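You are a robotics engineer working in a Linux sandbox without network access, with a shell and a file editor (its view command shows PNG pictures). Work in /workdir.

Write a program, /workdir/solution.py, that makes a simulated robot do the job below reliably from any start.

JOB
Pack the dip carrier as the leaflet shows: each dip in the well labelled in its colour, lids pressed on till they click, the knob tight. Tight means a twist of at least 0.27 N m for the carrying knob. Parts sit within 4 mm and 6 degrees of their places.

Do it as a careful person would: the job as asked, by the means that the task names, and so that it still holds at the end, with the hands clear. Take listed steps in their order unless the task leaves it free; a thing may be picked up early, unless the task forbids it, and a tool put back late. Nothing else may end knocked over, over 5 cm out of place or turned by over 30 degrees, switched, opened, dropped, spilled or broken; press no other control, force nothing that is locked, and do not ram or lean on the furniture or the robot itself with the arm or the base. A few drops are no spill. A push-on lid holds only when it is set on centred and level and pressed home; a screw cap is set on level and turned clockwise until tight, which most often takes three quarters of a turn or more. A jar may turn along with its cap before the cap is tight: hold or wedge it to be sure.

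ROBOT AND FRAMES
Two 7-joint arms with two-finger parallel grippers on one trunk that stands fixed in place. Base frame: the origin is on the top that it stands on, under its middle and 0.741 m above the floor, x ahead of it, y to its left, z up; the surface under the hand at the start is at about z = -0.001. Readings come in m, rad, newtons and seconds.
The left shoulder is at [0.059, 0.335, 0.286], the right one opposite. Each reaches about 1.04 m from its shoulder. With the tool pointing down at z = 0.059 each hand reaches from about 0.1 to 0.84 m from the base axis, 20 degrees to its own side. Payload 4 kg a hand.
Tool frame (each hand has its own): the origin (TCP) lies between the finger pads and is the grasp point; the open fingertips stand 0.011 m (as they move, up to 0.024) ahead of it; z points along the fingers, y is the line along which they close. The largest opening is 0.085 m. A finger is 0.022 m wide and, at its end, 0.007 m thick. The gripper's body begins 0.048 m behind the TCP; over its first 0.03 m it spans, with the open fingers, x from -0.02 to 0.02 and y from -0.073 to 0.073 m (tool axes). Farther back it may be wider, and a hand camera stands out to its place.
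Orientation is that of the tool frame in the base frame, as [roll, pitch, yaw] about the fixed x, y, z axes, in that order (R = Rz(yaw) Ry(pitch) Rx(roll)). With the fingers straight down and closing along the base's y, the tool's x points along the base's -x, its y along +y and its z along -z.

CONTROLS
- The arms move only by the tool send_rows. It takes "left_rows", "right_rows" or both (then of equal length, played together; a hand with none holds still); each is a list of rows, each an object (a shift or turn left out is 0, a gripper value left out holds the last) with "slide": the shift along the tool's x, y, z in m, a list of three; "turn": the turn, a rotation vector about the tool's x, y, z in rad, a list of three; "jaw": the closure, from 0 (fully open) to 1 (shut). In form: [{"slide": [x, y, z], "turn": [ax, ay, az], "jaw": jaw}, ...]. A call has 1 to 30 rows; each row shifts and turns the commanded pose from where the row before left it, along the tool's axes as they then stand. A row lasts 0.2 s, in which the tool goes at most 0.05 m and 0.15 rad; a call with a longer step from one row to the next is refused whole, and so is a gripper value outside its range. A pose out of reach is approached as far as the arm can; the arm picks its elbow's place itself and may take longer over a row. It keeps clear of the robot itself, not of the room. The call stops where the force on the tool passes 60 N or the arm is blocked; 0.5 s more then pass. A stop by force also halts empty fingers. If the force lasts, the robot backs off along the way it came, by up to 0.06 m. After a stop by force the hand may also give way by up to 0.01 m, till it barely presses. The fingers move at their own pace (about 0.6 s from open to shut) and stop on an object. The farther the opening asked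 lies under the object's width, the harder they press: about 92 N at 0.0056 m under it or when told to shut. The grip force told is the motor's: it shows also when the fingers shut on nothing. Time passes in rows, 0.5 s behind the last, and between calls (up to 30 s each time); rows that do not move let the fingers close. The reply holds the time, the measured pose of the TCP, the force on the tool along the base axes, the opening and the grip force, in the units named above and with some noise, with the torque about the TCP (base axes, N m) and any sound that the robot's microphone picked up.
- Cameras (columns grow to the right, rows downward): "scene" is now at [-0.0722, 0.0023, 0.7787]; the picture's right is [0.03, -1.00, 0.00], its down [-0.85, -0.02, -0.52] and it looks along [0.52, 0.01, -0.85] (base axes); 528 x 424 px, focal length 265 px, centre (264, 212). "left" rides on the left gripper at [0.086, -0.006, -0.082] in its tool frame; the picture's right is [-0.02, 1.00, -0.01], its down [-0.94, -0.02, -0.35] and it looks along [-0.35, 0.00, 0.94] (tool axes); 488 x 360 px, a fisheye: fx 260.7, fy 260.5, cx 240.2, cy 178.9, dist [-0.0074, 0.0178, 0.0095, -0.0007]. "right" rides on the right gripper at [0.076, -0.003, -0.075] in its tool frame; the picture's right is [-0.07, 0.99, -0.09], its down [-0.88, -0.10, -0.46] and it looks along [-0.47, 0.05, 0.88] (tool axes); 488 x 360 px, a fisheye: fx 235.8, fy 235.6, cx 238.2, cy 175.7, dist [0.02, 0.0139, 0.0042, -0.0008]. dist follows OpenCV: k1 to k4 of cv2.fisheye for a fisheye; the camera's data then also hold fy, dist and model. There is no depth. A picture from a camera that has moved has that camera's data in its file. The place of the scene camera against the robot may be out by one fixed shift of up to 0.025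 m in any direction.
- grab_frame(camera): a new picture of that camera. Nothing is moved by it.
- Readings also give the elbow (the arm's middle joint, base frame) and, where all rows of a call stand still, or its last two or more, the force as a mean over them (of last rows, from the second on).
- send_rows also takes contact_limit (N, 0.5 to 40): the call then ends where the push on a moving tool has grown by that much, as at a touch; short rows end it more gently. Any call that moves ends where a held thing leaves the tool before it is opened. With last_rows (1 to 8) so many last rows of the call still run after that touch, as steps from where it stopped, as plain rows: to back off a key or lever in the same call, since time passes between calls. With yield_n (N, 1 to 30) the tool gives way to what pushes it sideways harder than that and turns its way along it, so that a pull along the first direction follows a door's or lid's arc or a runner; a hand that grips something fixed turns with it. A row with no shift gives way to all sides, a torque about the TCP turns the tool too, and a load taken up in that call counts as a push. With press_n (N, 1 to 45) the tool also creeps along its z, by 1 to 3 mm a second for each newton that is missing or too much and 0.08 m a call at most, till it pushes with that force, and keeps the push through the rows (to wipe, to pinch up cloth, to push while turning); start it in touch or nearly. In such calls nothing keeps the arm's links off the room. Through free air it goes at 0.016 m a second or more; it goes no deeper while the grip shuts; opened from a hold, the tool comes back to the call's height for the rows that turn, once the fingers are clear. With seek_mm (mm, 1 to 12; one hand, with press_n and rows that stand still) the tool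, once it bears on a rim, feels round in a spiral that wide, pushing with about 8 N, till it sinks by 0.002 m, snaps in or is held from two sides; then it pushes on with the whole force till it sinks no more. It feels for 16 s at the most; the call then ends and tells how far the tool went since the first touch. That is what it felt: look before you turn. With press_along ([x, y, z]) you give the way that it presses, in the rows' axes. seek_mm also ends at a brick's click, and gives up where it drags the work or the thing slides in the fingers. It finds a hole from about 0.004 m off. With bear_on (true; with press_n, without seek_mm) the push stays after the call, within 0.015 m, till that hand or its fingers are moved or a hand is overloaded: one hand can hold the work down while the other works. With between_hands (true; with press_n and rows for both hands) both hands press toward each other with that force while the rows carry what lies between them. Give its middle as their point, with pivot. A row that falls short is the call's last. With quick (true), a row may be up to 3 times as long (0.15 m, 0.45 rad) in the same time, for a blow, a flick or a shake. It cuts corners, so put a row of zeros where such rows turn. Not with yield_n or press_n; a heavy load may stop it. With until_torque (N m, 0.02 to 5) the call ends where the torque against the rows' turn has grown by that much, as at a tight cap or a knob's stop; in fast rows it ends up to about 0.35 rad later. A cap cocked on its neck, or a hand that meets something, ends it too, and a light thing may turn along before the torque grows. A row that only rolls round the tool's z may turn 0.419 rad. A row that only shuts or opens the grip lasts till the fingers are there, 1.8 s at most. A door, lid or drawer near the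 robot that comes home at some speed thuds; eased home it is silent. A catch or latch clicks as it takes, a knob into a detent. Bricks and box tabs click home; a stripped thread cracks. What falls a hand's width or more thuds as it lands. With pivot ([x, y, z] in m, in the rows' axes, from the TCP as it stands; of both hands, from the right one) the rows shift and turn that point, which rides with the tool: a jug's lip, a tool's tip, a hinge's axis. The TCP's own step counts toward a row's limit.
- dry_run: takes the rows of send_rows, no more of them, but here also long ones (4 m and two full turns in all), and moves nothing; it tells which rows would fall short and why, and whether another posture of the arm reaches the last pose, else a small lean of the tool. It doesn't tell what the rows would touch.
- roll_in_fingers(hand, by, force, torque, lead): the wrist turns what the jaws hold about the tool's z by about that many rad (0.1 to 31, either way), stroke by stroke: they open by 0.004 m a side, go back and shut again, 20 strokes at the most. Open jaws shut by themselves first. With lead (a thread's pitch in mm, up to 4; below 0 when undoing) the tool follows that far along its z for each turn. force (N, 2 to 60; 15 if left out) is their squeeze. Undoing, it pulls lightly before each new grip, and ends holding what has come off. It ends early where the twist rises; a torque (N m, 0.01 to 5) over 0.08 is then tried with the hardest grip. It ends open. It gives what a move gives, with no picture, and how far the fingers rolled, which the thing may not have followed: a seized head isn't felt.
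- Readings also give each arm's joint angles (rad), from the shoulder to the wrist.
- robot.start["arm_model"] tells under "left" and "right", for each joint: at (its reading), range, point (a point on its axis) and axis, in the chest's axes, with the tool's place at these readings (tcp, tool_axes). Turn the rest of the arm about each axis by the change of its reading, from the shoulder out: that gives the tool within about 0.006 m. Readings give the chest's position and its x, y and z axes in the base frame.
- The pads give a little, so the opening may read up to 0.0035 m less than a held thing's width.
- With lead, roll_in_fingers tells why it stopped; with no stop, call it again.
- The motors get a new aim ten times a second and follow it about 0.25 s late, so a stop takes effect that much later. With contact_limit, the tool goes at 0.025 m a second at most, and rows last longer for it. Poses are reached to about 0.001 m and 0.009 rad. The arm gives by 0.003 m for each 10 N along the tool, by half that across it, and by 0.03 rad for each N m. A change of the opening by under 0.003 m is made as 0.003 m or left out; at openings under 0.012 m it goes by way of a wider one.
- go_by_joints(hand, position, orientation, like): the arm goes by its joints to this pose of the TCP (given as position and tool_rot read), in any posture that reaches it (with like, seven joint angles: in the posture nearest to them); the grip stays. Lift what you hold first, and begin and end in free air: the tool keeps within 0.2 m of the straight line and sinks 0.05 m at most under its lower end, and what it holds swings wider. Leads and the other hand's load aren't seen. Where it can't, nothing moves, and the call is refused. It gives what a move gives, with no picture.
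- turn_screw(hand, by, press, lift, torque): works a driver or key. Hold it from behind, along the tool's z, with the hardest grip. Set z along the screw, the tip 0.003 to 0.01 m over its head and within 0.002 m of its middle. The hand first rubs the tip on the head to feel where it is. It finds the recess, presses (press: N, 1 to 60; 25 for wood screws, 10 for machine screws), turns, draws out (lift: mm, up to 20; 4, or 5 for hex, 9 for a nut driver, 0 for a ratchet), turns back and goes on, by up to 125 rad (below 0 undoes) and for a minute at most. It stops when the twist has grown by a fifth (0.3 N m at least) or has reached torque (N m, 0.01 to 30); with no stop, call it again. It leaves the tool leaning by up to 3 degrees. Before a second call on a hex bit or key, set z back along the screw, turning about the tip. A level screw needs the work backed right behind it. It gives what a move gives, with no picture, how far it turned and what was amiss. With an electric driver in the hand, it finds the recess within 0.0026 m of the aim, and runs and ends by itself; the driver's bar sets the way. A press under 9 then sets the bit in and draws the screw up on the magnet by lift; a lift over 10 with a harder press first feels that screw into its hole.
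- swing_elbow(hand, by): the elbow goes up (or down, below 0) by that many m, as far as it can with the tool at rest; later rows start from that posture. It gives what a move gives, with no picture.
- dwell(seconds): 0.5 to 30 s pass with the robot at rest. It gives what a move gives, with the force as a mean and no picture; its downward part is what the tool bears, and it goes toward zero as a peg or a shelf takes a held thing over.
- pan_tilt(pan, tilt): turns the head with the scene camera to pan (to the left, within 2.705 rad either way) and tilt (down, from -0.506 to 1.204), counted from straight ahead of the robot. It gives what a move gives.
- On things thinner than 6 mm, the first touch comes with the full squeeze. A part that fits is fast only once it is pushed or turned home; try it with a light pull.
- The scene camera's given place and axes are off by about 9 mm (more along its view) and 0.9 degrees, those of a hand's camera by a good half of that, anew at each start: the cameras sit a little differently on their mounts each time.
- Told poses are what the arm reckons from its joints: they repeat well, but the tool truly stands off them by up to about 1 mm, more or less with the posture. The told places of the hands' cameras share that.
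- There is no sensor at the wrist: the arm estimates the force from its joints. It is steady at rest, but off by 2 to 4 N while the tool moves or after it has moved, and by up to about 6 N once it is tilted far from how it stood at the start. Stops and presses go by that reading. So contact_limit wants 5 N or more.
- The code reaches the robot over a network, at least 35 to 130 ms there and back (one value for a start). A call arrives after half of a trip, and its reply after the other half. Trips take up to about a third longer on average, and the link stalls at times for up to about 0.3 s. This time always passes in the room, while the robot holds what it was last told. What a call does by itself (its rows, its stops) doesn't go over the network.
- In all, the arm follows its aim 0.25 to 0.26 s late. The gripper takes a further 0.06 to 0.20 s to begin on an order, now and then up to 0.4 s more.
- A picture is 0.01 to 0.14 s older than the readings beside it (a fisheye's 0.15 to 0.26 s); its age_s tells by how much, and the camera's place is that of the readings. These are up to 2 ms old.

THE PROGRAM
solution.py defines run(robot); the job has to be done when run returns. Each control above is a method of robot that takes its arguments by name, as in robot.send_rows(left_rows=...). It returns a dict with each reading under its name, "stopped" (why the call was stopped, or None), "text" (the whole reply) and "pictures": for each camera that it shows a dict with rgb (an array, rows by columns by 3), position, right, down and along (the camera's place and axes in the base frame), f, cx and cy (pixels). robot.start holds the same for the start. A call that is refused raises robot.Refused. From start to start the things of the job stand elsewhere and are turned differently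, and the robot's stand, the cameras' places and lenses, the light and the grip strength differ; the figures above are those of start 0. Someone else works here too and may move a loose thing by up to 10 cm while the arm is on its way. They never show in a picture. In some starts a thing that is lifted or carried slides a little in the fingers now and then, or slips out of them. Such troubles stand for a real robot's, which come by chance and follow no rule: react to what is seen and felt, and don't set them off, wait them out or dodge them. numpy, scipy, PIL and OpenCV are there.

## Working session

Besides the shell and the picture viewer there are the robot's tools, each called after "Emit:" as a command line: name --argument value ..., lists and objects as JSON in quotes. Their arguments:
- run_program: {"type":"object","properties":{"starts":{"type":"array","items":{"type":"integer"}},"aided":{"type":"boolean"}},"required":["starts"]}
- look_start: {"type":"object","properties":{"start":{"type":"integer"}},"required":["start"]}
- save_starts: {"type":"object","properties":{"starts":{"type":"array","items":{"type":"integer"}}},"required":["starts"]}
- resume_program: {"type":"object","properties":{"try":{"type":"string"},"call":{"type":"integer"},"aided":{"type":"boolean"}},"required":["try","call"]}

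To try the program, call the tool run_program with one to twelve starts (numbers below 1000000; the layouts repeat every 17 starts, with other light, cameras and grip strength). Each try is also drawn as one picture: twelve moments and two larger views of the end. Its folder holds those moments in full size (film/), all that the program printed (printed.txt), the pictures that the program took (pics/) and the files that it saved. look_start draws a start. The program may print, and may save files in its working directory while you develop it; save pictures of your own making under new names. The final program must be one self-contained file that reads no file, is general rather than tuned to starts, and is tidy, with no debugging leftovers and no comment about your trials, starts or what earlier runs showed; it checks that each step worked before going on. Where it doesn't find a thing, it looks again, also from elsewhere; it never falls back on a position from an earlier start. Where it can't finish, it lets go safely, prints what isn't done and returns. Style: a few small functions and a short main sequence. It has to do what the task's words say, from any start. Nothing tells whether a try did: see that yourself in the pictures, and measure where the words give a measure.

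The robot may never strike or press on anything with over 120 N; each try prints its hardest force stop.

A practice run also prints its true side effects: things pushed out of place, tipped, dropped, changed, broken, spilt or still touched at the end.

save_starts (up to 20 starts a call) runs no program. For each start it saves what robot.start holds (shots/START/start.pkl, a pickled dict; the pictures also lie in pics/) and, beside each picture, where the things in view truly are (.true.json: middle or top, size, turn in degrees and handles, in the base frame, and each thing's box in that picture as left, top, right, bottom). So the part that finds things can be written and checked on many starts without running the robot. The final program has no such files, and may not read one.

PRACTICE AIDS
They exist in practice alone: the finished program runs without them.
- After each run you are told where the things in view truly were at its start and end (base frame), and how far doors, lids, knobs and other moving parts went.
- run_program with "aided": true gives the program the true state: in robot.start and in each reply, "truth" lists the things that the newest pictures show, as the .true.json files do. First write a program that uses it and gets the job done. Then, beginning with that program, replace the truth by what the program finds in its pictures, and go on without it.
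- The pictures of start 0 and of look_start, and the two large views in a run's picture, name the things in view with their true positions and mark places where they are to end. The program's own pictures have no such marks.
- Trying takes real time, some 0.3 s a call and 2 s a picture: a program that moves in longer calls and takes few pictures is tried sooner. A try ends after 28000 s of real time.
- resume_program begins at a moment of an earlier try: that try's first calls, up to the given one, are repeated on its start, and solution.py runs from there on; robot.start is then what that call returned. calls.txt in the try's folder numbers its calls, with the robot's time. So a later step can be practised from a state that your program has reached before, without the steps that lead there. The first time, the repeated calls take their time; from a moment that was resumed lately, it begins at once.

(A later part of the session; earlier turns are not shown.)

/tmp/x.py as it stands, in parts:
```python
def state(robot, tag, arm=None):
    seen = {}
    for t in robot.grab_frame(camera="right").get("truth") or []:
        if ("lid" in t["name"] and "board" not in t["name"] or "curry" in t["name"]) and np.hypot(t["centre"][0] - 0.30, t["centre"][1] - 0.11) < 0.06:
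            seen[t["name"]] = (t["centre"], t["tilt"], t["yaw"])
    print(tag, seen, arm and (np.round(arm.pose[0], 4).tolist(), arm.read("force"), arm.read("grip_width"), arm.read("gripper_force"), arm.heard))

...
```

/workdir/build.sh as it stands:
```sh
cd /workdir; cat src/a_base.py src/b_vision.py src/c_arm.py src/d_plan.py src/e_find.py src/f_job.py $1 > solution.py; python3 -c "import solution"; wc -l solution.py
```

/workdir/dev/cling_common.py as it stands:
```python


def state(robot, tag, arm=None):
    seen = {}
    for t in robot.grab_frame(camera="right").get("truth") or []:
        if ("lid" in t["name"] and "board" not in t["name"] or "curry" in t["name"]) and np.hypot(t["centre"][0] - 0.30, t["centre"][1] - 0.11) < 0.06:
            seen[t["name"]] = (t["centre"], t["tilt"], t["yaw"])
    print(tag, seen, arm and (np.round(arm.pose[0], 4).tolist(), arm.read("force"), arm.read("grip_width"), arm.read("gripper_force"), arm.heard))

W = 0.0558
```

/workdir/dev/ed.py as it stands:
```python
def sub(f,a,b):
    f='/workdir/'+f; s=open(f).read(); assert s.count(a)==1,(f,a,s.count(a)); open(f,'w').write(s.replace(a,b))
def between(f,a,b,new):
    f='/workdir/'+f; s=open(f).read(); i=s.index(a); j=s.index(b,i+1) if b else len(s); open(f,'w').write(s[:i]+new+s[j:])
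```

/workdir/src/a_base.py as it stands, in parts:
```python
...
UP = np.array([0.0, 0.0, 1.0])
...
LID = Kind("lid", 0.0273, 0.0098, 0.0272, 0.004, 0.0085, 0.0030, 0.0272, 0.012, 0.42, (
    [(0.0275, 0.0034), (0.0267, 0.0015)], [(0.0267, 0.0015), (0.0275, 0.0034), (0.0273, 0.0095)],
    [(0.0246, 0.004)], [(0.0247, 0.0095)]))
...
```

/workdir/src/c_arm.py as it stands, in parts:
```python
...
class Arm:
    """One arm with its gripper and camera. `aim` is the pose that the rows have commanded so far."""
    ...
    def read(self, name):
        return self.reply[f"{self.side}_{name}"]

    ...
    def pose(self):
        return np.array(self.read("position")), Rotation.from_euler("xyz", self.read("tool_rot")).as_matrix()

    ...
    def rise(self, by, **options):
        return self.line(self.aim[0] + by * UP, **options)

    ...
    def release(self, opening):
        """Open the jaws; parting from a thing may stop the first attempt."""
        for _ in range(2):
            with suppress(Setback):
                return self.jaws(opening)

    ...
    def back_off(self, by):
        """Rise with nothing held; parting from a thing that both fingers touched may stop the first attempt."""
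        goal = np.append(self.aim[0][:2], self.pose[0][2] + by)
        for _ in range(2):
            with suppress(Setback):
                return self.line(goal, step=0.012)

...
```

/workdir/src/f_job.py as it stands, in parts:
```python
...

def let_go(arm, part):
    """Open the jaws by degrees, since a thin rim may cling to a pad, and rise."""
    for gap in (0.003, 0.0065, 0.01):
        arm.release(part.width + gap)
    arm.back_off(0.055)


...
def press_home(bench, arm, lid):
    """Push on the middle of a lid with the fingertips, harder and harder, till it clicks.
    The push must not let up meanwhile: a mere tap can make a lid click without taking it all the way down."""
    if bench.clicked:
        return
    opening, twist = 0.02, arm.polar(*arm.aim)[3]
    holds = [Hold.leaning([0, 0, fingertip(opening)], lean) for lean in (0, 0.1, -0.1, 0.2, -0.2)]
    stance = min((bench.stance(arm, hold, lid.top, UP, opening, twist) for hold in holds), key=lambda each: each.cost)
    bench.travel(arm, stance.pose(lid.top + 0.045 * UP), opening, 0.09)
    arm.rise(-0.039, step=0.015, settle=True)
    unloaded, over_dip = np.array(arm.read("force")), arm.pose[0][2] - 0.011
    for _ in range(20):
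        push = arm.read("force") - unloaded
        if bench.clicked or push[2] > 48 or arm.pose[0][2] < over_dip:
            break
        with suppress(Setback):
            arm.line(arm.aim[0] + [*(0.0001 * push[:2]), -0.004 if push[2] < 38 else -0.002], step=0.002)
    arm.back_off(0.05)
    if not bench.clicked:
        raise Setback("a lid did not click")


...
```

Emit:
resume_program --try "057_start1006" --call 447 --aided true

```text
start 1006: the program ran to its end; ended at 798 s after 93 calls; force stops 0; side effects: the hand isn't clear of dips curry; picture: runs/065_start1006/film.png
truly, at the start (base frame, m): dip carrier middle [0.347, 0.028, 0.029], turned -86.0 degrees; barbecue dip middle [0.196, 0.415, 0.018], turned 4.0 degrees; garlic dip middle [0.415, 0.388, 0.018], turned 89.0 degrees; chili dip middle [0.254, 0.239, 0.018], turned 54.0 degrees; mustard dip middle [0.2, 0.301, 0.018], turned 146.0 degrees; herb dip middle [0.321, 0.223, 0.018], turned 103.0 degrees; curry dip middle [0.31, 0.317, 0.018], turned -47.0 degrees; keeper disc middle [0.408, 0.264, 0.008], turned -127.0 degrees; dip lid middle [0.48, -0.305, 0.005], turned 138.0 degrees; dip lid middle [0.461, -0.198, 0.005], turned 110.0 degrees; dip lid middle [0.29, -0.385, 0.005], turned 15.0 degrees; dip lid middle [0.367, -0.201, 0.005], turned 16.0 degrees; dip lid middle [0.337, -0.299, 0.005], turned -45.0 degrees; dip lid middle [0.437, -0.372, 0.005], turned -7.0 degrees; carrying knob middle [0.257, -0.223, 0.02], turned 139.0 degrees; dip lid board middle [0.386, -0.269, -0.005], turned -83.0 degrees
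truly, at the end (base frame, m): dip carrier middle [0.349, 0.028, 0.029], turned -86.0 degrees; barbecue dip middle [0.278, 0.023, 0.014], turned -131.0 degrees; garlic dip middle [0.318, -0.037, 0.014], turned 22.0 degrees; chili dip middle [0.39, -0.032, 0.014], turned 38.0 degrees; mustard dip middle [0.421, 0.033, 0.014], turned 93.0 degrees; herb dip middle [0.38, 0.092, 0.014], turned 65.0 degrees; curry dip middle [0.308, 0.089, 0.014], turned -94.0 degrees; keeper disc middle [0.408, 0.264, 0.008], turned -127.0 degrees; dip lid middle [0.421, 0.033, 0.031], turned -162.0 degrees; dip lid middle [0.461, -0.198, 0.005], turned 110.0 degrees; dip lid middle [0.308, 0.089, 0.031], turned 80.0 degrees; dip lid middle [0.39, -0.032, 0.031], turned 16.0 degrees; dip lid middle [0.318, -0.037, 0.031], turned -52.0 degrees; dip lid middle [0.278, 0.023, 0.031], turned 81.0 degrees; carrying knob middle [0.257, -0.223, 0.02], turned 139.0 degrees; dip pot board middle [0.332, 0.312, -0.005], turned -84.0 degrees
0 (0.003, 0.004, 20, None) None -5.3 0.036 2 7 82.0 CLING []
    after down -1.9 0 0
1 (0.003, 0.002, 6, None) (17.6, 0.0556) -0.6 0.033 0 0 85.0  []
2 (0.0018, 0.004, 20, None) (5.1, 0.0556) -1.9 0.033 0 0 89.0  []
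3 (0.003, 0.004, 20, None) (17.3, 0.056) -0.4 0.033 0 0 82.0  []
4 (0.003, 0.002, 6, None) (21.2, 0.0556) -1.2 0.033 0 0 78.0  []
5 (0.0018, 0.004, 20, None) (17.2, 0.0556) -1.1 0.033 0 0 78.0  []
6 (0.003, 0.004, 20, None) (16.9, 0.0556) -0.5 0.033 0 0 75.0  []
7 (0.003, 0.002, 6, None) (17.2, 0.056) -1.1 0.033 0 0 74.0  []
8 (0.0018, 0.004, 20, None) (20.5, 0.056) -2.4 0.031 0 0 80.0  ['heard: snap']
```

```bash
cd /workdir && python3 - <<'EOF'
exec(open('/workdir/dev/ed.py').read())
sub('src/f_job.py','''def let_go(arm, part):
    """Open the jaws by degrees, since a thin rim may cling to a pad, and rise."""
    for gap in (0.003, 0.0065, 0.01):
        arm.release(part.width + gap)
    arm.back_off(0.055)
''','''def let_go(arm, part, sink=0.0):
    """Open the jaws by degrees and rise. A thin rim may cling to a pad; where there is room, sinking past it wipes it off."""
    arm.release(part.width + 0.003)
    if sink:
        arm.back_off(-sink)
    for gap in (0.0065, 0.01):
        arm.release(part.width + gap)
    arm.back_off(0.055 + sink)
''')
sub('src/f_job.py','''                let_go(arm, part)
                return True''','''                let_go(arm, part, 0.005 if part.kind is LID else 0.0)
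                return True''')
sub('src/f_job.py','push[2] > 48','push[2] > 51')
EOF
cat > dev/cling1.py <<'EOF'


def run(robot):
    arm = Arm.__new__(Arm)
    arm.robot, arm.side, arm.heard, arm.reply = robot, "right", [], robot.start
    arm.aim = arm.pose[0] - 0.0048 * UP, arm.pose[1]
    state(robot, "start", arm)
    arm.release(W + 0.003)
    state(robot, "gap", arm)
    arm.back_off(-0.005)
    state(robot, "sunk", arm)
    for gap in (0.0065, 0.01):
        arm.release(W + gap)
        state(robot, f"gap {gap}", arm)
    arm.back_off(0.06)
    state(robot, "end", arm)
EOF
cat dev/cling_common.py dev/cling1.py > /tmp/x.py; sh build.sh /tmp/x.py
```

```text
1456 solution.py
```

Emit:
resume_program --try "057_start1006" --call 447 --aided true

```text
start 1006: the program ran to its end; ended at 694 s after 11 calls; force stops 0; side effects: none; picture: runs/066_start1006/film.png
truly, at the start (base frame, m): dip carrier middle [0.347, 0.028, 0.029], turned -86.0 degrees; barbecue dip middle [0.196, 0.415, 0.018], turned 4.0 degrees; garlic dip middle [0.415, 0.388, 0.018], turned 89.0 degrees; chili dip middle [0.254, 0.239, 0.018], turned 54.0 degrees; mustard dip middle [0.2, 0.301, 0.018], turned 146.0 degrees; herb dip middle [0.321, 0.223, 0.018], turned 103.0 degrees; curry dip middle [0.31, 0.317, 0.018], turned -47.0 degrees; keeper disc middle [0.408, 0.264, 0.008], turned -127.0 degrees; dip lid middle [0.48, -0.305, 0.005], turned 138.0 degrees; dip lid middle [0.461, -0.198, 0.005], turned 110.0 degrees; dip lid middle [0.29, -0.385, 0.005], turned 15.0 degrees; dip lid middle [0.367, -0.201, 0.005], turned 16.0 degrees; dip lid middle [0.337, -0.299, 0.005], turned -45.0 degrees; dip lid middle [0.437, -0.372, 0.005], turned -7.0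 degrees; carrying knob middle [0.257, -0.223, 0.02], turned 139.0 degrees; dip lid board middle [0.386, -0.269, -0.005], turned -83.0 degrees
truly, at the end (base frame, m): dip carrier middle [0.348, 0.028, 0.029], turned -86.0 degrees; barbecue dip middle [0.278, 0.023, 0.014], turned -131.0 degrees; garlic dip middle [0.318, -0.037, 0.014], turned 22.0 degrees; chili dip middle [0.389, -0.032, 0.014], turned 38.0 degrees; mustard dip middle [0.421, 0.033, 0.014], turned 93.0 degrees; herb dip middle [0.38, 0.092, 0.014], turned 65.0 degrees; curry dip middle [0.308, 0.087, 0.014], turned -91.0 degrees; keeper disc middle [0.408, 0.264, 0.008], turned -127.0 degrees; dip lid middle [0.421, 0.033, 0.031], turned -161.0 degrees; dip lid middle [0.461, -0.198, 0.005], turned 110.0 degrees; dip lid middle [0.308, 0.087, 0.033], turned 83.0 degrees; dip lid middle [0.389, -0.032, 0.031], turned 16.0 degrees; dip lid middle [0.318, -0.037, 0.031], turned -52.0 degrees; dip lid middle [0.278, 0.023, 0.031], turned 81.0 degrees; carrying knob middle [0.257, -0.223, 0.02], turned 139.0 degrees; dip pot board middle [0.332, 0.312, -0.005], turned -84.0 degrees
start {'curry dip': ([0.31, 0.087, 0.014], 0, -85.0), 'dip lid': ([0.31, 0.088, 0.032], 1, 82.0)} ([0.3104, 0.0876, 0.0503], [-1.3, -2.8, 10.4], 0.0556, 17.4, [])
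gap {'curry dip': ([0.308, 0.089, 0.014], 0, -89.0), 'dip lid': ([0.308, 0.089, 0.033], 2, 82.0)} ([0.3103, 0.0876, 0.0507], [0.2, -1.4, 2.9], 0.0588, 0.0, [])
sunk {'curry dip': ([0.308, 0.088, 0.015], 1, -90.0), 'dip lid': ([0.307, 0.088, 0.035], 8, 80.0)} ([0.3103, 0.0871, 0.0478], [-0.7, -0.8, 4.5], 0.0592, 1.2, [])
gap 0.0065 {'curry dip': ([0.308, 0.087, 0.014], 0, -91.0), 'dip lid': ([0.308, 0.087, 0.033], 0, 83.0)} ([0.3103, 0.0869, 0.0466], [-1.5, -0.8, 2.8], 0.062, 0.1, [])
gap 0.01 {'curry dip': ([0.308, 0.087, 0.014], 0, -91.0), 'dip lid': ([0.308, 0.087, 0.033], 0, 83.0)} ([0.3103, 0.087, 0.0468], [-1.5, -0.8, 2.8], 0.066, 0.1, [])
end {'curry dip': ([0.308, 0.087, 0.014], 0, -91.0), 'dip lid': ([0.308, 0.087, 0.033], 0, 83.0)} ([0.3107, 0.0866, 0.1084], [1.5, -1.2, 0.6], 0.066, 0.1, [])
```

```bash
cd /workdir && sh build.sh && tail -20 solution.py && awk 'length>130' solution.py | wc -l && cp solution.py dev/solution_v2.py
```

```text
1430 solution.py
        calibrate_camera(bench, arm)
    for kind in (LID, POT):
        search(bench, kind)
    bench.homes = [replace(part) for part in bench.loose]


def run(robot):
    bench = Bench(robot)
    try:
        get_bearings(bench)
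        for kind in KINDS:
            while bench.vacant(kind):
                pack_one(bench, kind)
        print("The carrier is packed and its knob is tight.")
    except Setback as trouble:
        missing = [f"{len(bench.vacant(kind))} x {kind.name}" for kind in KINDS if bench.vacant(kind)]
        print(f"Stopped, since {trouble}. Not done: {', '.join(missing)}.")
    for arm in bench.arms:
        if not arm.parked:
            arm.back_off(0.08)
0
```

Emit:
run_program --starts '[1998,1999,2000,2001,2002,2003]'

```text
start 1998: the program ran to its end; ended at 1068 s after 653 calls; force stops 0; side effects: none; picture: runs/067_start1998/film.png
truly, at the start (base frame, m): dip carrier middle [0.398, -0.091, 0.039], turned -54.0 degrees; barbecue dip middle [0.125, 0.182, 0.022], turned -38.0 degrees; garlic dip middle [0.197, -0.028, 0.027], turned -159.0 degrees; chili dip middle [0.298, 0.033, 0.027], turned -162.0 degrees; mustard dip middle [0.237, 0.202, 0.027], turned -1.0 degrees; herb dip middle [0.15, -0.001, 0.027], turned -33.0 degrees; curry dip middle [0.09, 0.091, 0.027], turned -96.0 degrees; keeper disc middle [0.322, 0.127, 0.017], turned 81.0 degrees; dip lid middle [0.516, -0.298, 0.013], turned -118.0 degrees; dip lid middle [0.583, -0.378, 0.013], turned 167.0 degrees; dip lid middle [0.681, -0.397, 0.013], turned -100.0 degrees; dip lid middle [0.594, -0.194, 0.013], turned 124.0 degrees; dip lid middle [0.777, -0.22, 0.013], turned 1.0 degrees; dip lid middle [0.706, -0.292, 0.013], turned 20.0 degrees; carrying knob middle [0.737, -0.351, 0.029], turned 58.0 degrees; dip leaflet middle [0.599, 0.11, 0.131], turned -41.0 degrees
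truly, at the end (base frame, m): dip carrier middle [0.4, -0.091, 0.039], turned -55.0 degrees; barbecue dip middle [0.339, -0.133, 0.024], turned -115.0 degrees; garlic dip middle [0.408, -0.166, 0.024], turned 180.0 degrees; chili dip middle [0.469, -0.122, 0.024], turned -155.0 degrees; mustard dip middle [0.463, -0.047, 0.024], turned 13.0 degrees; herb dip middle [0.394, -0.017, 0.024], turned -26.0 degrees; curry dip middle [0.333, -0.06, 0.024], turned -134.0 degrees; keeper disc middle [0.401, -0.09, 0.056], turned 65.0 degrees; dip lid middle [0.339, -0.133, 0.041], turned -150.0 degrees; dip lid middle [0.333, -0.06, 0.041], turned -141.0 degrees; dip lid middle [0.408, -0.166, 0.041], turned -56.0 degrees; dip lid middle [0.469, -0.122, 0.041], turned 145.0 degrees; dip lid middle [0.394, -0.017, 0.041], turned 150.0 degrees; dip lid middle [0.463, -0.047, 0.041], turned 138.0 degrees; carrying knob middle [0.4, -0.091, 0.085], turned -176.0 degrees; dip pot board middle [0.23, 0.105, 0.003], turned -42.0 degrees
Looking again, since the fingers closed on no dip.
The carrier is packed and its knob is tight.

start 1999: the program ran to its end; ended at 1106 s after 647 calls; force stops 0; side effects: none; picture: runs/067_start1999/film.png
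truly, at the start (base frame, m): dip carrier middle [0.393, -0.01, 0.031], turned -92.0 degrees; barbecue dip middle [0.377, 0.333, 0.02], turned 78.0 degrees; garlic dip middle [0.303, 0.385, 0.02], turned 53.0 degrees; chili dip middle [0.38, 0.175, 0.02], turned 99.0 degrees; mustard dip middle [0.4, 0.268, 0.02], turned -64.0 degrees; herb dip middle [0.312, 0.196, 0.02], turned -44.0 degrees; curry dip middle [0.295, 0.293, 0.02], turned 40.0 degrees; keeper disc middle [0.493, 0.223, 0.009], turned -147.0 degrees; dip lid middle [0.27, -0.195, 0.006], turned 30.0 degrees; dip lid middle [0.311, -0.267, 0.006], turned -72.0 degrees; dip lid middle [0.329, -0.355, 0.006], turned 87.0 degrees; dip lid middle [0.382, -0.209, 0.006], turned 68.0 degrees; dip lid middle [0.419, -0.278, 0.006], turned 164.0 degrees; dip lid middle [0.516, -0.258, 0.006], turned -157.0 degrees; carrying knob middle [0.462, -0.351, 0.022], turned -35.0 degrees; dip pot board middle [0.42, 0.265, -0.004], turned -99.0 degrees
truly, at the end (base frame, m): dip carrier middle [0.394, -0.009, 0.031], turned -92.0 degrees; barbecue dip middle [0.319, -0.008, 0.016], turned 25.0 degrees; garlic dip middle [0.354, -0.073, 0.016], turned -22.0 degrees; chili dip middle [0.429, -0.075, 0.016], turned 83.0 degrees; mustard dip middle [0.468, -0.012, 0.016], turned -46.0 degrees; herb dip middle [0.434, 0.054, 0.016], turned -81.0 degrees; curry dip middle [0.359, 0.056, 0.016], turned -13.0 degrees; keeper disc middle [0.394, -0.008, 0.048], turned -124.0 degrees; dip lid middle [0.319, -0.008, 0.034], turned 105.0 degrees; dip lid middle [0.468, -0.012, 0.034], turned -22.0 degrees; dip lid middle [0.359, 0.056, 0.034], turned 147.0 degrees; dip lid middle [0.354, -0.073, 0.034], turned 45.0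 degrees; dip lid middle [0.429, -0.075, 0.034], turned 179.0 degrees; dip lid middle [0.434, 0.054, 0.034], turned 158.0 degrees; carrying knob middle [0.394, -0.009, 0.077], turned -28.0 degrees; dip leaflet middle [0.649, -0.023, 0.124], turned -93.0 degrees
The carrier is packed and its knob is tight.

start 2000: the program ran to its end; ended at 1199 s after 745 calls; force stops 0; side effects: none; picture: runs/067_start2000/film.png
truly, at the start (base frame, m): dip carrier middle [0.423, 0.129, 0.032], turned -83.0 degrees; barbecue dip middle [0.445, 0.489, 0.02], turned -147.0 degrees; garlic dip middle [0.365, 0.424, 0.02], turned 34.0 degrees; chili dip middle [0.367, 0.307, 0.02], turned 86.0 degrees; mustard dip middle [0.305, 0.475, 0.02], turned 18.0 degrees; herb dip middle [0.282, 0.398, 0.02], turned 129.0 degrees; curry dip middle [0.289, 0.315, 0.02], turned 54.0 degrees; keeper disc middle [0.473, 0.382, 0.009], turned -15.0 degrees; dip lid middle [0.336, -0.232, 0.006], turned 132.0 degrees; dip lid middle [0.538, -0.036, 0.006], turned 50.0 degrees; dip lid middle [0.457, -0.219, 0.006], turned -26.0 degrees; dip lid middle [0.459, -0.043, 0.006], turned -128.0 degrees; dip lid middle [0.356, -0.081, 0.006], turned -50.0 degrees; dip lid middle [0.56, -0.151, 0.006], turned -88.0 degrees; carrying knob middle [0.448, -0.142, 0.022], turned -34.0 degrees; dip lid board middle [0.46, -0.147, -0.004], turned -83.0 degrees
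truly, at the end (base frame, m): dip carrier middle [0.426, 0.128, 0.032], turned -85.0 degrees; barbecue dip middle [0.349, 0.119, 0.017], turned 150.0 degrees; garlic dip middle [0.395, 0.059, 0.017], turned -40.0 degrees; chili dip middle [0.473, 0.065, 0.017], turned 64.0 degrees; mustard dip middle [0.503, 0.134, 0.017], turned -5.0 degrees; herb dip middle [0.458, 0.197, 0.017], turned 53.0 degrees; curry dip middle [0.382, 0.189, 0.017], turned -4.0 degrees; keeper disc middle [0.427, 0.129, 0.05], turned -53.0 degrees; dip lid middle [0.473, 0.065, 0.035], turned 117.0 degrees; dip lid middle [0.382, 0.189, 0.035], turned 41.0 degrees; dip lid middle [0.349, 0.119, 0.035], turned 48.0 degrees; dip lid middle [0.458, 0.197, 0.035], turned 43.0 degrees; dip lid middle [0.395, 0.059, 0.035], turned -51.0 degrees; dip lid middle [0.503, 0.134, 0.035], turned -104.0 degrees; carrying knob middle [0.426, 0.128, 0.08], turned -89.0 degrees; dip leaflet middle [0.667, 0.158, 0.123], turned -83.0 degrees
Looking again, since the knob is not where it was.
The carrier is packed and its knob is tight.

start 2001: the program ran to its end; ended at 2108 s after 1071 calls; force stops 0; side effects: none; picture: runs/067_start2001/film.png
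truly, at the start (base frame, m): dip carrier middle [0.394, 0.228, 0.038], turned -4.0 degrees; barbecue dip middle [0.412, 0.603, 0.027], turned 51.0 degrees; garlic dip middle [0.317, 0.415, 0.027], turned -35.0 degrees; chili dip middle [0.324, 0.532, 0.027], turned 165.0 degrees; mustard dip middle [0.416, 0.529, 0.027], turned -147.0 degrees; herb dip middle [0.542, 0.569, 0.027], turned -109.0 degrees; curry dip middle [0.398, 0.421, 0.027], turned 171.0 degrees; keeper disc middle [0.534, 0.452, 0.017], turned -155.0 degrees; dip lid middle [0.286, 0.047, 0.014], turned 47.0 degrees; dip lid middle [0.276, -0.038, 0.014], turned -144.0 degrees; dip lid middle [0.275, -0.13, 0.014], turned 50.0 degrees; dip lid middle [0.39, 0.016, 0.014], turned -62.0 degrees; dip lid middle [0.339, -0.159, 0.014], turned 1.0 degrees; dip lid middle [0.483, -0.15, 0.014], turned -102.0 degrees; carrying knob middle [0.482, -0.085, 0.029], turned -167.0 degrees; dip lid board middle [0.408, -0.053, 0.004], turned -95.0 degrees
truly, at the end (base frame, m): dip carrier middle [0.394, 0.228, 0.038], turned -4.0 degrees; barbecue dip middle [0.389, 0.154, 0.023], turned -32.0 degrees; garlic dip middle [0.454, 0.186, 0.023], turned -50.0 degrees; chili dip middle [0.461, 0.259, 0.023], turned 120.0 degrees; mustard dip middle [0.398, 0.301, 0.023], turned 123.0 degrees; herb dip middle [0.332, 0.269, 0.023], turned -152.0 degrees; curry dip middle [0.328, 0.195, 0.023], turned 156.0 degrees; keeper disc middle [0.394, 0.228, 0.054], turned 38.0 degrees; dip lid middle [0.328, 0.195, 0.04], turned 55.0 degrees; dip lid middle [0.332, 0.269, 0.04], turned -159.0 degrees; dip lid middle [0.461, 0.259, 0.04], turned -172.0 degrees; dip lid middle [0.389, 0.154, 0.04], turned -46.0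 degrees; dip lid middle [0.398, 0.301, 0.04], turned -50.0 degrees; dip lid middle [0.454, 0.186, 0.04], turned -79.0 degrees; carrying knob middle [0.394, 0.228, 0.09], turned -137.0 degrees; dip leaflet middle [0.669, 0.218, 0.131], turned -93.0 degrees
Looking again, since the dip is not where it was.
Looking again, since stopped in row 9 (right hand): the held thing left the tool; the commanded pose is now the measured one.
Looking again, since right hand out of reach, approached as far as the arm can: row 6 (row 6: the arm would meet the other arm; short by 0.024 m and 0.105 rad).
Looking again, since right hand out of reach, approached as far as the arm can: row 6 (row 6: the arm would meet the other arm; short by 0.018 m and 0.087 rad).
Looking again, since right hand out of reach, approached as far as the arm can: row 6 (row 6: the arm would meet the other arm; short by 0.022 m and 0.105 rad).
Looking again, since right hand out of reach, approached as far as the arm can: row 6 (row 6: the arm would meet the other arm; short by 0.023 m and 0.105 rad).
Looking again, since right hand out of reach, approached as far as the arm can: row 6 (row 6: the arm would meet the other arm; short by 0.022 m and 0.105 rad).
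Looking again, since right hand out of reach, approached as far as the arm can: row 6 (row 6: the arm would meet the other arm; short by 0.021 m and 0.105 rad).
Looking again, since right hand out of reach, approached as far as the arm can: row 6 (row 6: the arm would meet the other arm; short by 0.02 m and 0.087 rad).
Looking again, since right hand out of reach, approached as far as the arm can: row 6 (row 6: the arm would meet the other arm; short by 0.023 m and 0.105 rad).
Looking again, since right hand out of reach, approached as far as the arm can: row 6 (row 6: the arm would meet the other arm; short by 0.023 m and 0.105 rad).
Looking again, since the knob is not where it was.
Stopped, since a knob could not be packed in 10 attempts. Not done: 1 x knob.

start 2002: the program ran to its end; ended at 1098 s after 663 calls; force stops 0; side effects: none; picture: runs/067_start2002/film.png
truly, at the start (base frame, m): dip carrier middle [0.419, -0.108, 0.034], turned -48.0 degrees; barbecue dip middle [0.282, 0.001, 0.022], turned 19.0 degrees; garlic dip middle [0.225, 0.156, 0.022], turned 105.0 degrees; chili dip middle [0.195, -0.028, 0.022], turned 28.0 degrees; mustard dip middle [0.274, 0.218, 0.022], turned 178.0 degrees; herb dip middle [0.108, 0.048, 0.022], turned 38.0 degrees; curry dip middle [0.059, 0.11, 0.012], turned 162.0 degrees; keeper disc middle [0.327, 0.11, 0.012], turned -145.0 degrees; dip lid middle [0.526, -0.368, 0.009], turned -128.0 degrees; dip lid middle [0.741, -0.21, -0.002], turned -121.0 degrees; dip lid middle [0.643, -0.451, 0.006], turned -138.0 degrees; dip lid middle [0.545, -0.228, 0.009], turned -154.0 degrees; dip lid middle [0.621, -0.327, 0.009], turned 137.0 degrees; dip lid middle [0.736, -0.382, -0.002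], turned -75.0 degrees; carrying knob middle [0.604, -0.177, 0.025], turned 104.0 degrees; dip leaflet middle [0.596, 0.064, 0.126], turned -45.0 degrees
truly, at the end (base frame, m): dip carrier middle [0.421, -0.107, 0.034], turned -48.0 degrees; barbecue dip middle [0.363, -0.159, 0.018], turned -11.0 degrees; garlic dip middle [0.437, -0.183, 0.018], turned 152.0 degrees; chili dip middle [0.492, -0.13, 0.018], turned -17.0 degrees; mustard dip middle [0.477, -0.058, 0.018], turned 135.0 degrees; herb dip middle [0.403, -0.034, 0.018], turned -1.0 degrees; curry dip middle [0.348, -0.086, 0.018], turned 31.0 degrees; keeper disc middle [0.42, -0.107, 0.051], turned -160.0 degrees; dip lid middle [0.363, -0.159, 0.036], turned -135.0 degrees; dip lid middle [0.403, -0.034, 0.036], turned 22.0 degrees; dip lid middle [0.348, -0.086, 0.036], turned -56.0 degrees; dip lid middle [0.437, -0.183, 0.036], turned -121.0 degrees; dip lid middle [0.477, -0.058, 0.036], turned -118.0 degrees; dip lid middle [0.492, -0.13, 0.036], turned -52.0 degrees; carrying knob middle [0.421, -0.107, 0.08], turned 125.0 degrees; dip pot board middle [0.235, 0.078, -0.002], turned -42.0 degrees
The carrier is packed and its knob is tight.

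start 2003: the program ran to its end; ended at 1161 s after 727 calls; force stops 0; side effects: none; picture: runs/067_start2003/film.png
truly, at the start (base frame, m): dip carrier middle [0.386, 0.044, 0.032], turned -76.0 degrees; barbecue dip middle [0.251, 0.408, 0.023], turned 62.0 degrees; garlic dip middle [0.347, 0.393, 0.023], turned -57.0 degrees; chili dip middle [0.369, 0.233, 0.023], turned -65.0 degrees; mustard dip middle [0.3, 0.232, 0.023], turned -19.0 degrees; herb dip middle [0.43, 0.396, 0.023], turned 27.0 degrees; curry dip middle [0.344, 0.307, 0.023], turned -142.0 degrees; keeper disc middle [0.451, 0.264, 0.013], turned 2.0 degrees; dip lid middle [0.318, -0.141, 0.01], turned -30.0 degrees; dip lid middle [0.298, -0.227, 0.01], turned -131.0 degrees; dip lid middle [0.562, -0.214, 0.007], turned 165.0 degrees; dip lid middle [0.433, -0.135, 0.01], turned -35.0 degrees; dip lid middle [0.335, -0.319, 0.01], turned -145.0 degrees; dip lid middle [0.467, -0.291, 0.01], turned 30.0 degrees; carrying knob middle [0.505, -0.151, 0.025], turned 81.0 degrees; dip pot board middle [0.376, 0.324, 0.0], turned -85.0 degrees
truly, at the end (base frame, m): dip carrier middle [0.389, 0.047, 0.032], turned -76.0 degrees; barbecue dip middle [0.323, 0.03, 0.018], turned -66.0 degrees; garlic dip middle [0.369, -0.02, 0.018], turned -124.0 degrees; chili dip middle [0.435, -0.004, 0.018], turned -88.0 degrees; mustard dip middle [0.456, 0.062, 0.018], turned -61.0 degrees; herb dip middle [0.409, 0.112, 0.018], turned -33.0 degrees; curry dip middle [0.343, 0.096, 0.018], turned -176.0 degrees; keeper disc middle [0.389, 0.047, 0.047], turned -36.0 degrees; dip lid middle [0.343, 0.096, 0.034], turned -8.0 degrees; dip lid middle [0.456, 0.062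, 0.034], turned -71.0 degrees; dip lid middle [0.409, 0.112, 0.034], turned -73.0 degrees; dip lid middle [0.435, -0.004, 0.034], turned -19.0 degrees; dip lid middle [0.369, -0.02, 0.034], turned -146.0 degrees; dip lid middle [0.323, 0.03, 0.034], turned 112.0 degrees; carrying knob middle [0.389, 0.047, 0.074], turned -53.0 degrees; dip leaflet middle [0.636, 0.069, 0.128], turned -85.0 degrees
Looking again, since the fingers closed on no dip.
The carrier is packed and its knob is tight.
```

View /workdir/runs/067_start2001/film.png

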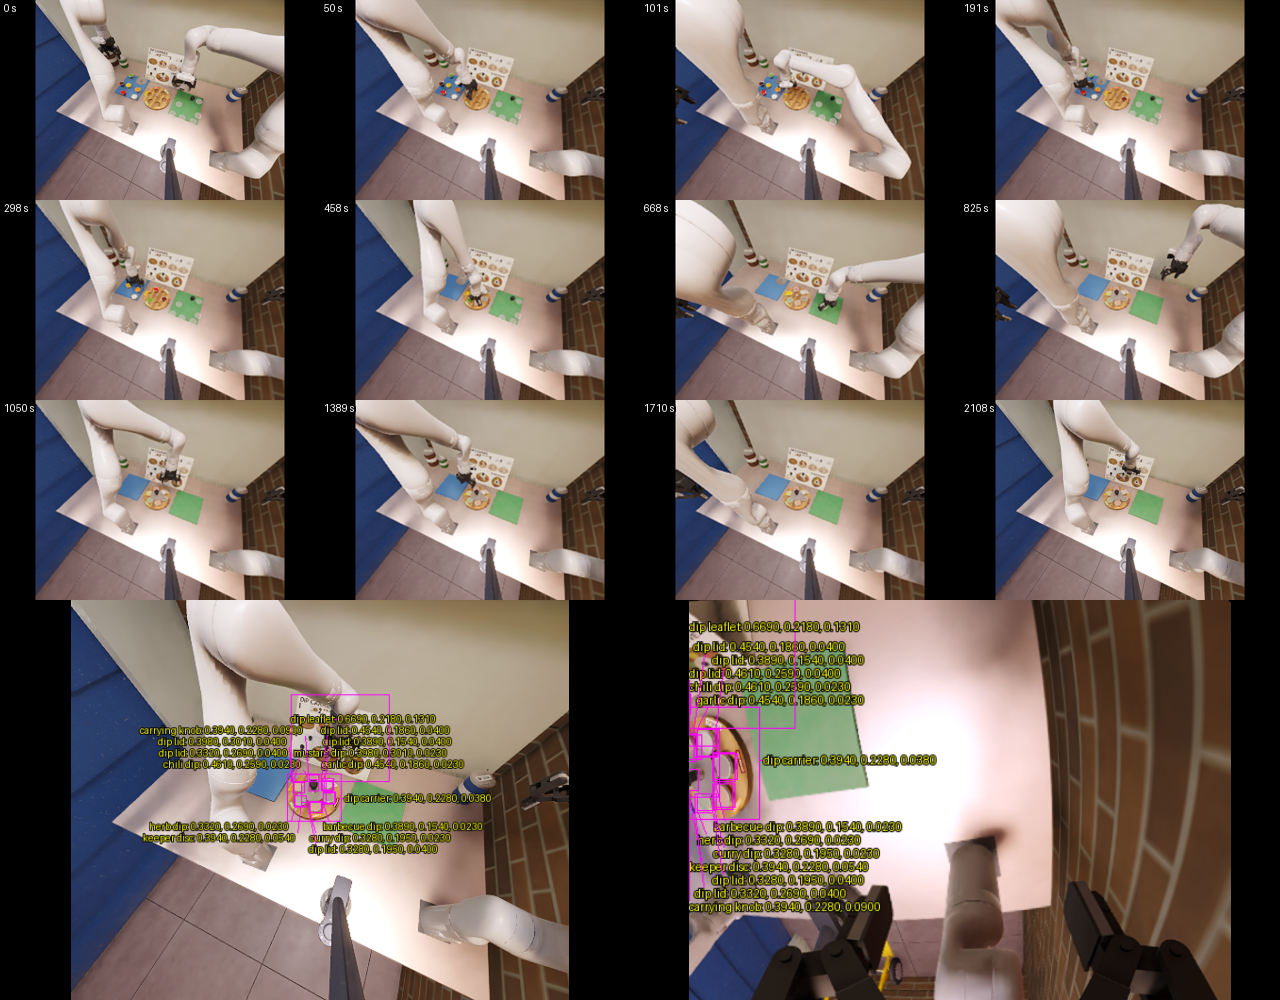

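```bash
cd /workdir; ls runs/067_start2001 runs/067_start2001/film; awk '{print}' runs/067_start2001/calls.txt | sed -n '640,760p' | awk '{printf "%s:%s:%s  ", $1,$2,substr($4,1,4)} END {print ""}'; cat src/e_find.py
```

```text
runs/067_start2001:
calls.txt
film
film.png
pics
printed.txt
solution.py

runs/067_start2001/film:
00_0s.png
01_50s.png
02_101s.png
03_191s.png
04_298s.png
05_458s.png
06_668s.png
07_825s.png
08_1050s.png
09_1389s.png
10_1710s.png
11_2108s.png
640:1012.7:send  641:1014.2:send  642:1017.0:send  643:1019.5:send  644:1022.1:send  645:1024.7:send  646:1027.2:send  647:1029.8:send  648:1031.9:go_b  649:1034.3:send  650:1035.8:send  651:1038.5:send  652:1041.4:send  653:1041.5:grab  654:1045.1:go_b  655:1047.7:send  656:1047.7:grab  657:1050.0:send  658:1050.0:grab  659:1052.6:send  660:1054.9:go_b  661:1056.5:send  662:1056.6:grab  663:1059.2:send  664:1059.3:grab  665:1090.8:send  666:1090.9:grab  667:1092.7:send  668:1092.8:grab  669:1096.4:send  670:1099.0:send  671:1102.2:go_b  672:1104.5:send  673:1107.2:send  674:1109.8:send  675:1111.4:send  676:1111.4:grab  677:1113.0:send  678:1113.1:grab  679:1116.1:send  680:1118.7:send  681:1120.0:send  682:1122.6:send  683:1125.2:send  684:1127.7:send  685:1130.3:send  686:1132.8:send  687:1134.9:go_b  688:1137.5:send  689:1139.6:send  690:1143.2:send  691:1145.4:send  692:1148.1:send  693:1149.9:send  694:1151.6:send  695:1154.2:send  696:1156.2:send  697:1157.8:send  698:1160.3:send  699:1162.9:send  700:1165.5:send  701:1168.0:send  702:1170.6:send  703:1172.6:go_b  704:1175.2:send  705:1177.5:send  706:1179.1:send  707:1181.7:send  708:1184.7:send  709:1184.7:grab  710:1187.5:go_b  711:1190.1:send  712:1192.4:go_b  713:1193.8:send  714:1193.8:grab  715:1196.2:go_b  716:1198.1:send  717:1198.2:grab  718:1200.0:go_b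  719:1202.7:send  720:1204.7:send  721:1204.8:grab  722:1206.8:go_b  723:1208.8:send  724:1208.8:grab  725:1241.6:send  726:1241.7:grab  727:1243.5:send  728:1243.6:grab  729:1247.2:send  730:1249.8:send  731:1253.6:go_b  732:1255.2:send  733:1257.8:send  734:1260.5:send  735:1262.1:send  736:1262.2:grab  737:1263.8:send  738:1263.8:grab  739:1267.5:send  740:1270.0:send  741:1272.2:send  742:1274.9:send  743:1277.5:send  744:1280.0:send  745:1282.6:send  746:1285.1:send  747:1287.0:go_b  748:1289.6:send  749:1291.8:send  750:1295.4:send  751:1297.5:send  752:1300.2:send  753:1302.0:send  754:1303.7:send  755:1306.5:send  756:1308.4:send  757:1310.0:send  758:1312.5:send  759:1315.1:send  760:1317.7:send  
# ---------------------------------------------------------------- finding things

# The wrist's twist, the hand's lean and the carrier's place in the tool's frame for each calibration picture.
CALIBRATION_VIEWS = [(-2.0, 0.0, (0.03, 0.0, 0.17)), (-1.6, 0.35, (0.03, 0.07, 0.13)), (-0.8, -0.3, (0.04, -0.06, 0.14)),
                     (0.0, 0.0, (0.03, 0.07, 0.11)), (0.8, 0.35, (0.03, -0.07, 0.13)), (1.6, -0.3, (0.04, 0.06, 0.14)),
                     (2.0, 0.0, (0.03, -0.07, 0.11))]


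def find_layout(bench):
    """Find the carrier from high up, and the boards to its two sides."""
    for swing in (0.0, 0.6, -1.2):
        for arm in bench.arms:
            arm.sweep(arm.arc(arm.from_polar(0.22, arm.polar(*arm.aim)[1] + swing, 0.34, 0, 0, -0.36), 0.32))
        views = [arm.picture() for arm in bench.arms]
        score, carrier = max((spot_carrier([view], (0.38, 0, 0.015), 0.4) for view in views), key=lambda each: each[0])
        if score > 0.42:
            bench.carrier, bench.middle = carrier, carrier.point(None, -CARRIER_THICKNESS)
            side = toward_blue_board(views, bench.middle)
            bench.back = np.cross(side, UP) * np.sign(side[1])
            bench.boards = {kind: BOARD_DISTANCE * (side if kind in (POT, DISC) else -side) + bench.middle for kind in KINDS}
            return
    raise Setback("the carrier is not to be seen")


def find_carrier(bench, arm, opening=FULL_OPENING):
    """Look for the carrier round where it last stood, and tell its wells apart by their labels."""
    old, empty = bench.carrier, bench.vacant(POT)
    for twist in (0.0, 1.5, -1.5):
        view = bench.look(arm, old.centre, (0.03, 0, 0.22), 0.1, twist, opening)
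        seen = spot_carrier([view], old.centre, 0.1, [old.scale])[1]
        seen = fit_carrier(view, seen.aligned(old.yaw) if len(empty) > 1 else replace(seen, yaw=old.yaw), empty)
        if seen:
            moved = bench.labels is not None and norm(seen.centre - old.centre) > 0.015
            return bench.note_carrier(match_labels(view, seen, bench.labels) if moved else seen)
    raise Setback("the carrier is not where it was")


def calibrate_camera(bench, arm):
    """Circle the empty carrier to learn how a hand's camera sits, how large the set is, and the labels' colours."""
    for _ in range(3):
        views = []
        for twist, lean, offset in CALIBRATION_VIEWS:
            with suppress(Setback):
                views.append(bench.look(arm, bench.carrier.centre, offset, lean, twist))
        carrier = calibrate(views, bench.carrier) if len(views) > 4 else None
        if carrier:
            bench.carrier, bench.labels = carrier, label_colours(views, carrier)
            return
        find_carrier(bench, arm)
    raise Setback("the pictures of the carrier do not agree")


def confirmed(bench, views, guesses, strictness):
    """Those guesses at parts, fitted, that the views bear out and that there is room for."""
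    known, found = bench.loose + bench.packed, []
    fitted = [fit_part(views, guess) for guess in guesses if not any(map(guess.overlaps, known))]
    for support, part in sorted(((whole_support(part, views), part) for part in fitted), key=lambda each: -each[0]):
        if support > strictness * part.shape.clarity and not bench.is_sunk(part) and not any(map(part.overlaps, known + found)):
            found.append(replace(part, colour=dip_colour(views, part)))
    return found


def standing_parts(bench, views, kinds, middle, half, strictness):
    """The parts, not known yet, that stand on the table or a board round a place."""
    bottoms = [np.append(middle[:2], bench.table + lift) for lift in np.linspace(0, BOARD_THICKNESS, 3)]
    scale, spare = bench.carrier.scale, int(50 * half)
    guesses = [guess for kind in filter(bench.vacant, kinds) for shape in SHAPES[kind] if shape is not TOPPLED_KNOB
               for guess in spot_standing(views, shape, scale, bottoms, half, len(bench.vacant(kind)) + spare)]
    return [part for part in confirmed(bench, views, guesses, strictness) if norm((part.top - middle)[:2]) < half]


def fallen_parts(bench, views, kind, middle):
    """The parts, not known yet, that lie in any way on anything round a place."""
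    for view in views:
        view.explain([part_outline(part, view.eye) for part in bench.loose])
    floor = np.append(middle[:2], bench.table)
    guesses = [guess for shape in SHAPES[kind] for guess in spot_askew(views, shape, bench.carrier.scale, floor, 0.2)]
    return [part for part in confirmed(bench, views, guesses, 0.68) if part.support > 0.36]


def survey(bench, middle):
    """Look over an area from four places, other ones each time. What is known of the carrier is blotted out."""
    carrier, arm, swing, views = bench.carrier, bench.nearest(middle), (0.0, 0.0, 0.7, -0.7)[bench.surveys % 4], []
    bench.surveys += 1
    for twist, aside in ((0.8, 0.09), (0.8, -0.09), (-0.8, -0.09), (-0.8, 0.09)):
        with suppress(Setback):
            views.append(bench.look(arm, middle, (-0.02, aside, 0.22), 0.0, swing + twist, earlier=views))
    rims = [ring(carrier.point(None, height), CARRIER_RADIUS * carrier.scale) for height in (0, -CARRIER_THICKNESS)]
    wells = [ring(carrier.point(well), WELL_RADIUS * carrier.scale) for well in bench.vacant(POT)]
    for view in views:
        view.explain(rims + wells + [part_outline(part, view.eye) for part in bench.packed])
    return views


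def take_stock(bench, parts):
    """Note more loose parts, and forget the most doubtful ones of a kind that there would be too many of."""
    parts, bench.loose = sorted(bench.loose + parts, key=lambda part: -part.support), []
    for part in parts:
        if bench.missing(part.kind) and not any(map(part.overlaps, bench.loose)):
            bench.loose.append(part)


def search(bench, kind, places=()):
    """Survey some places, the board for this kind and then its surroundings, till all such parts are accounted for."""
    board, middle, fallen = bench.boards[kind], bench.middle, []
    around = [board - 0.17 * bench.back, 1.5 * board - 0.5 * middle, middle - 0.15 * bench.back, 2 * middle - board]
    for place in [*places, board, bench.carrier.centre, *around]:
        views = survey(bench, place)
        if len(views) > 1:
            kinds = [other for other in KINDS if norm(bench.boards[other] - board) < 0.01]
            bench.loose = [part for part in bench.loose if part.kind not in kinds or norm(part.top - place) > 0.22]
            take_stock(bench, standing_parts(bench, views, kinds, place, 0.28, 0.62))
            fallen += fallen_parts(bench, views, kind, place) if bench.missing(kind) else []
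            take_stock(bench, [part for part in fallen if part.support > 0.46])
        if not bench.missing(kind):
            return
    take_stock(bench, fallen)


def inspect(bench, arm, part):
    """Measure a part from near by, and see whether something has been put beside it. Returns the views."""
    views = [bench.look(arm, part.top, (0.04, 0.06, 0.09))]
    views.append(bench.look(arm, part.top, (0.04, -0.06, 0.09), twist=arm.polar(*arm.aim)[3], earlier=views))
    remeasure(part, views)
    part.colour = max(part.colour, dip_colour(views, part), key=lambda colour: np.nan_to_num(np.ptp(colour)))
    strays = standing_parts(bench, views, KINDS, part.top, 0.1, 0.85)
    part.beside = sum((stray.cylinders() for stray in strays), ledge_beside(views, part, bench.table))
    return views


def remeasure(part, views):
    """Update a part from some views, of which the newest has to show it as well. It leans only if that fits clearly better."""
    found = fit_part(views, part)
    upright = fit_part(views, replace(found, axis=UP), (0.003, 0.003, 0.004, 1e-4, 1e-4))
    tilt = norm(found.axis[:2])
    if tilt < 0.1 or tilt < 0.3 and whole_support(found, views) < 1.08 * whole_support(upright, views):
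        found = upright
    if found.support < 0.3 or rim_support(found, views[-1]) < 0.22:
        raise Setback(f"the {part.kind.name} is not where it was")
    part.top, part.axis = found.top, found.axis


def choose_well(bench, part):
    """For a dip the well labelled in its colour, for a lid the nearest open dip."""
    wells = bench.vacant(part.kind)
    if part.kind is POT:
        pots = bench.stock(POT)
        _, columns = linear_sum_assignment(np.minimum(colour_gaps([pot.colour for pot in pots], bench.labels[wells]), 2))
        return wells[columns[pots.index(part)]]
    return min(wells, key=lambda well: norm(bench.carrier.point(well) - part.top))
```

```bash
cd /workdir && ls dev shots | head -120 | tr '\n' ' '; cat tools_truth.py | head -40; cat dev/mkresume.py
```

```text
dev: aided.py cal0.py cling1.py cling2.py cling_common.py doubt.py doubt2.py e1.py e2.py e3.py e4.py e5.py e6.py e7.py e8.py e9.py ed.py elbow.py geo.py inject.py lay.py leaf.py lib0.py lib1.py mkresume.py mont.py mv.py off.py off2.py probe.py probe2.py probe3.py probe4.py probe5.py setup_for.py solution_v1.py solution_v2.py spy.py t1.py t10.py t11.py t12.py t13.py t14.py t15.py t16.py t17.py t18.py t19.py t2.py t20.py t21.py t22.py t23.py t24.py t3.py t4.py t5.py t6.py t7.py t8.py t9.py topple.py vis0.py x_drop.py x_elbow.py x_look.py x_see.py x_tight.py  shots: 0 1 10 11 12 13 14 15 16 17 18 19 2 20 21 22 23 24 25 26 27 28 29 3 30 31 32 33 34 35 36 37 38 39 4 40 41 42 43 44 45 46 47 48 49 5 50 6 import json,glob
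def truth(s):
    out={}
    for c in ['scene','left','right']:
        for t in json.load(open(f'shots/{s}/pics/000_{c}.true.json'))['things']:
            out[(t['name'],tuple(t['centre']))]=t
    return list(out.values())
import sys,pickle
S=pickle.load(open(f'/workdir/runs/{sys.argv[1]}/states.pkl','rb'))
s=[x for x in S if pickle.loads(x)['call']<=int(sys.argv[2])][-1]
print('resume at call',pickle.loads(s)['call'],pickle.loads(s)['kind'],file=sys.stderr)
print(f"ST=pickle.loads({s!r})")
print("""
def find_layout(b):
    d=lambda P:[Part(**dict(p,shape=[*KINDS,UPTURNED_KNOB,TOPPLED_KNOB][p['shape']])) for p in P]
    G['n']=ST['call']; b.carrier=Carrier(**ST['carrier']); b.labels,b.middle,b.back=ST['labels'],ST['middle'],ST['back']; b.boards=dict(zip(KINDS,ST['boards']))
    b.homes,b.loose,b.packed=d(ST['homes']),d(ST['loose']),d(ST['packed'])
    for a,(m,p) in zip(b.arms,ST['arms']): a.mount,a.parked=m,p
    for kind in KINDS:
        while b.vacant(kind): pack_one(b,kind)
    raise Setback('all is packed')
""")
```

Emit:
save_starts --starts '[2001]'

```text
shots/2001: start.pkl, pics/000_scene.true.json, pics/000_right.true.json, pics/000_left.true.json
```

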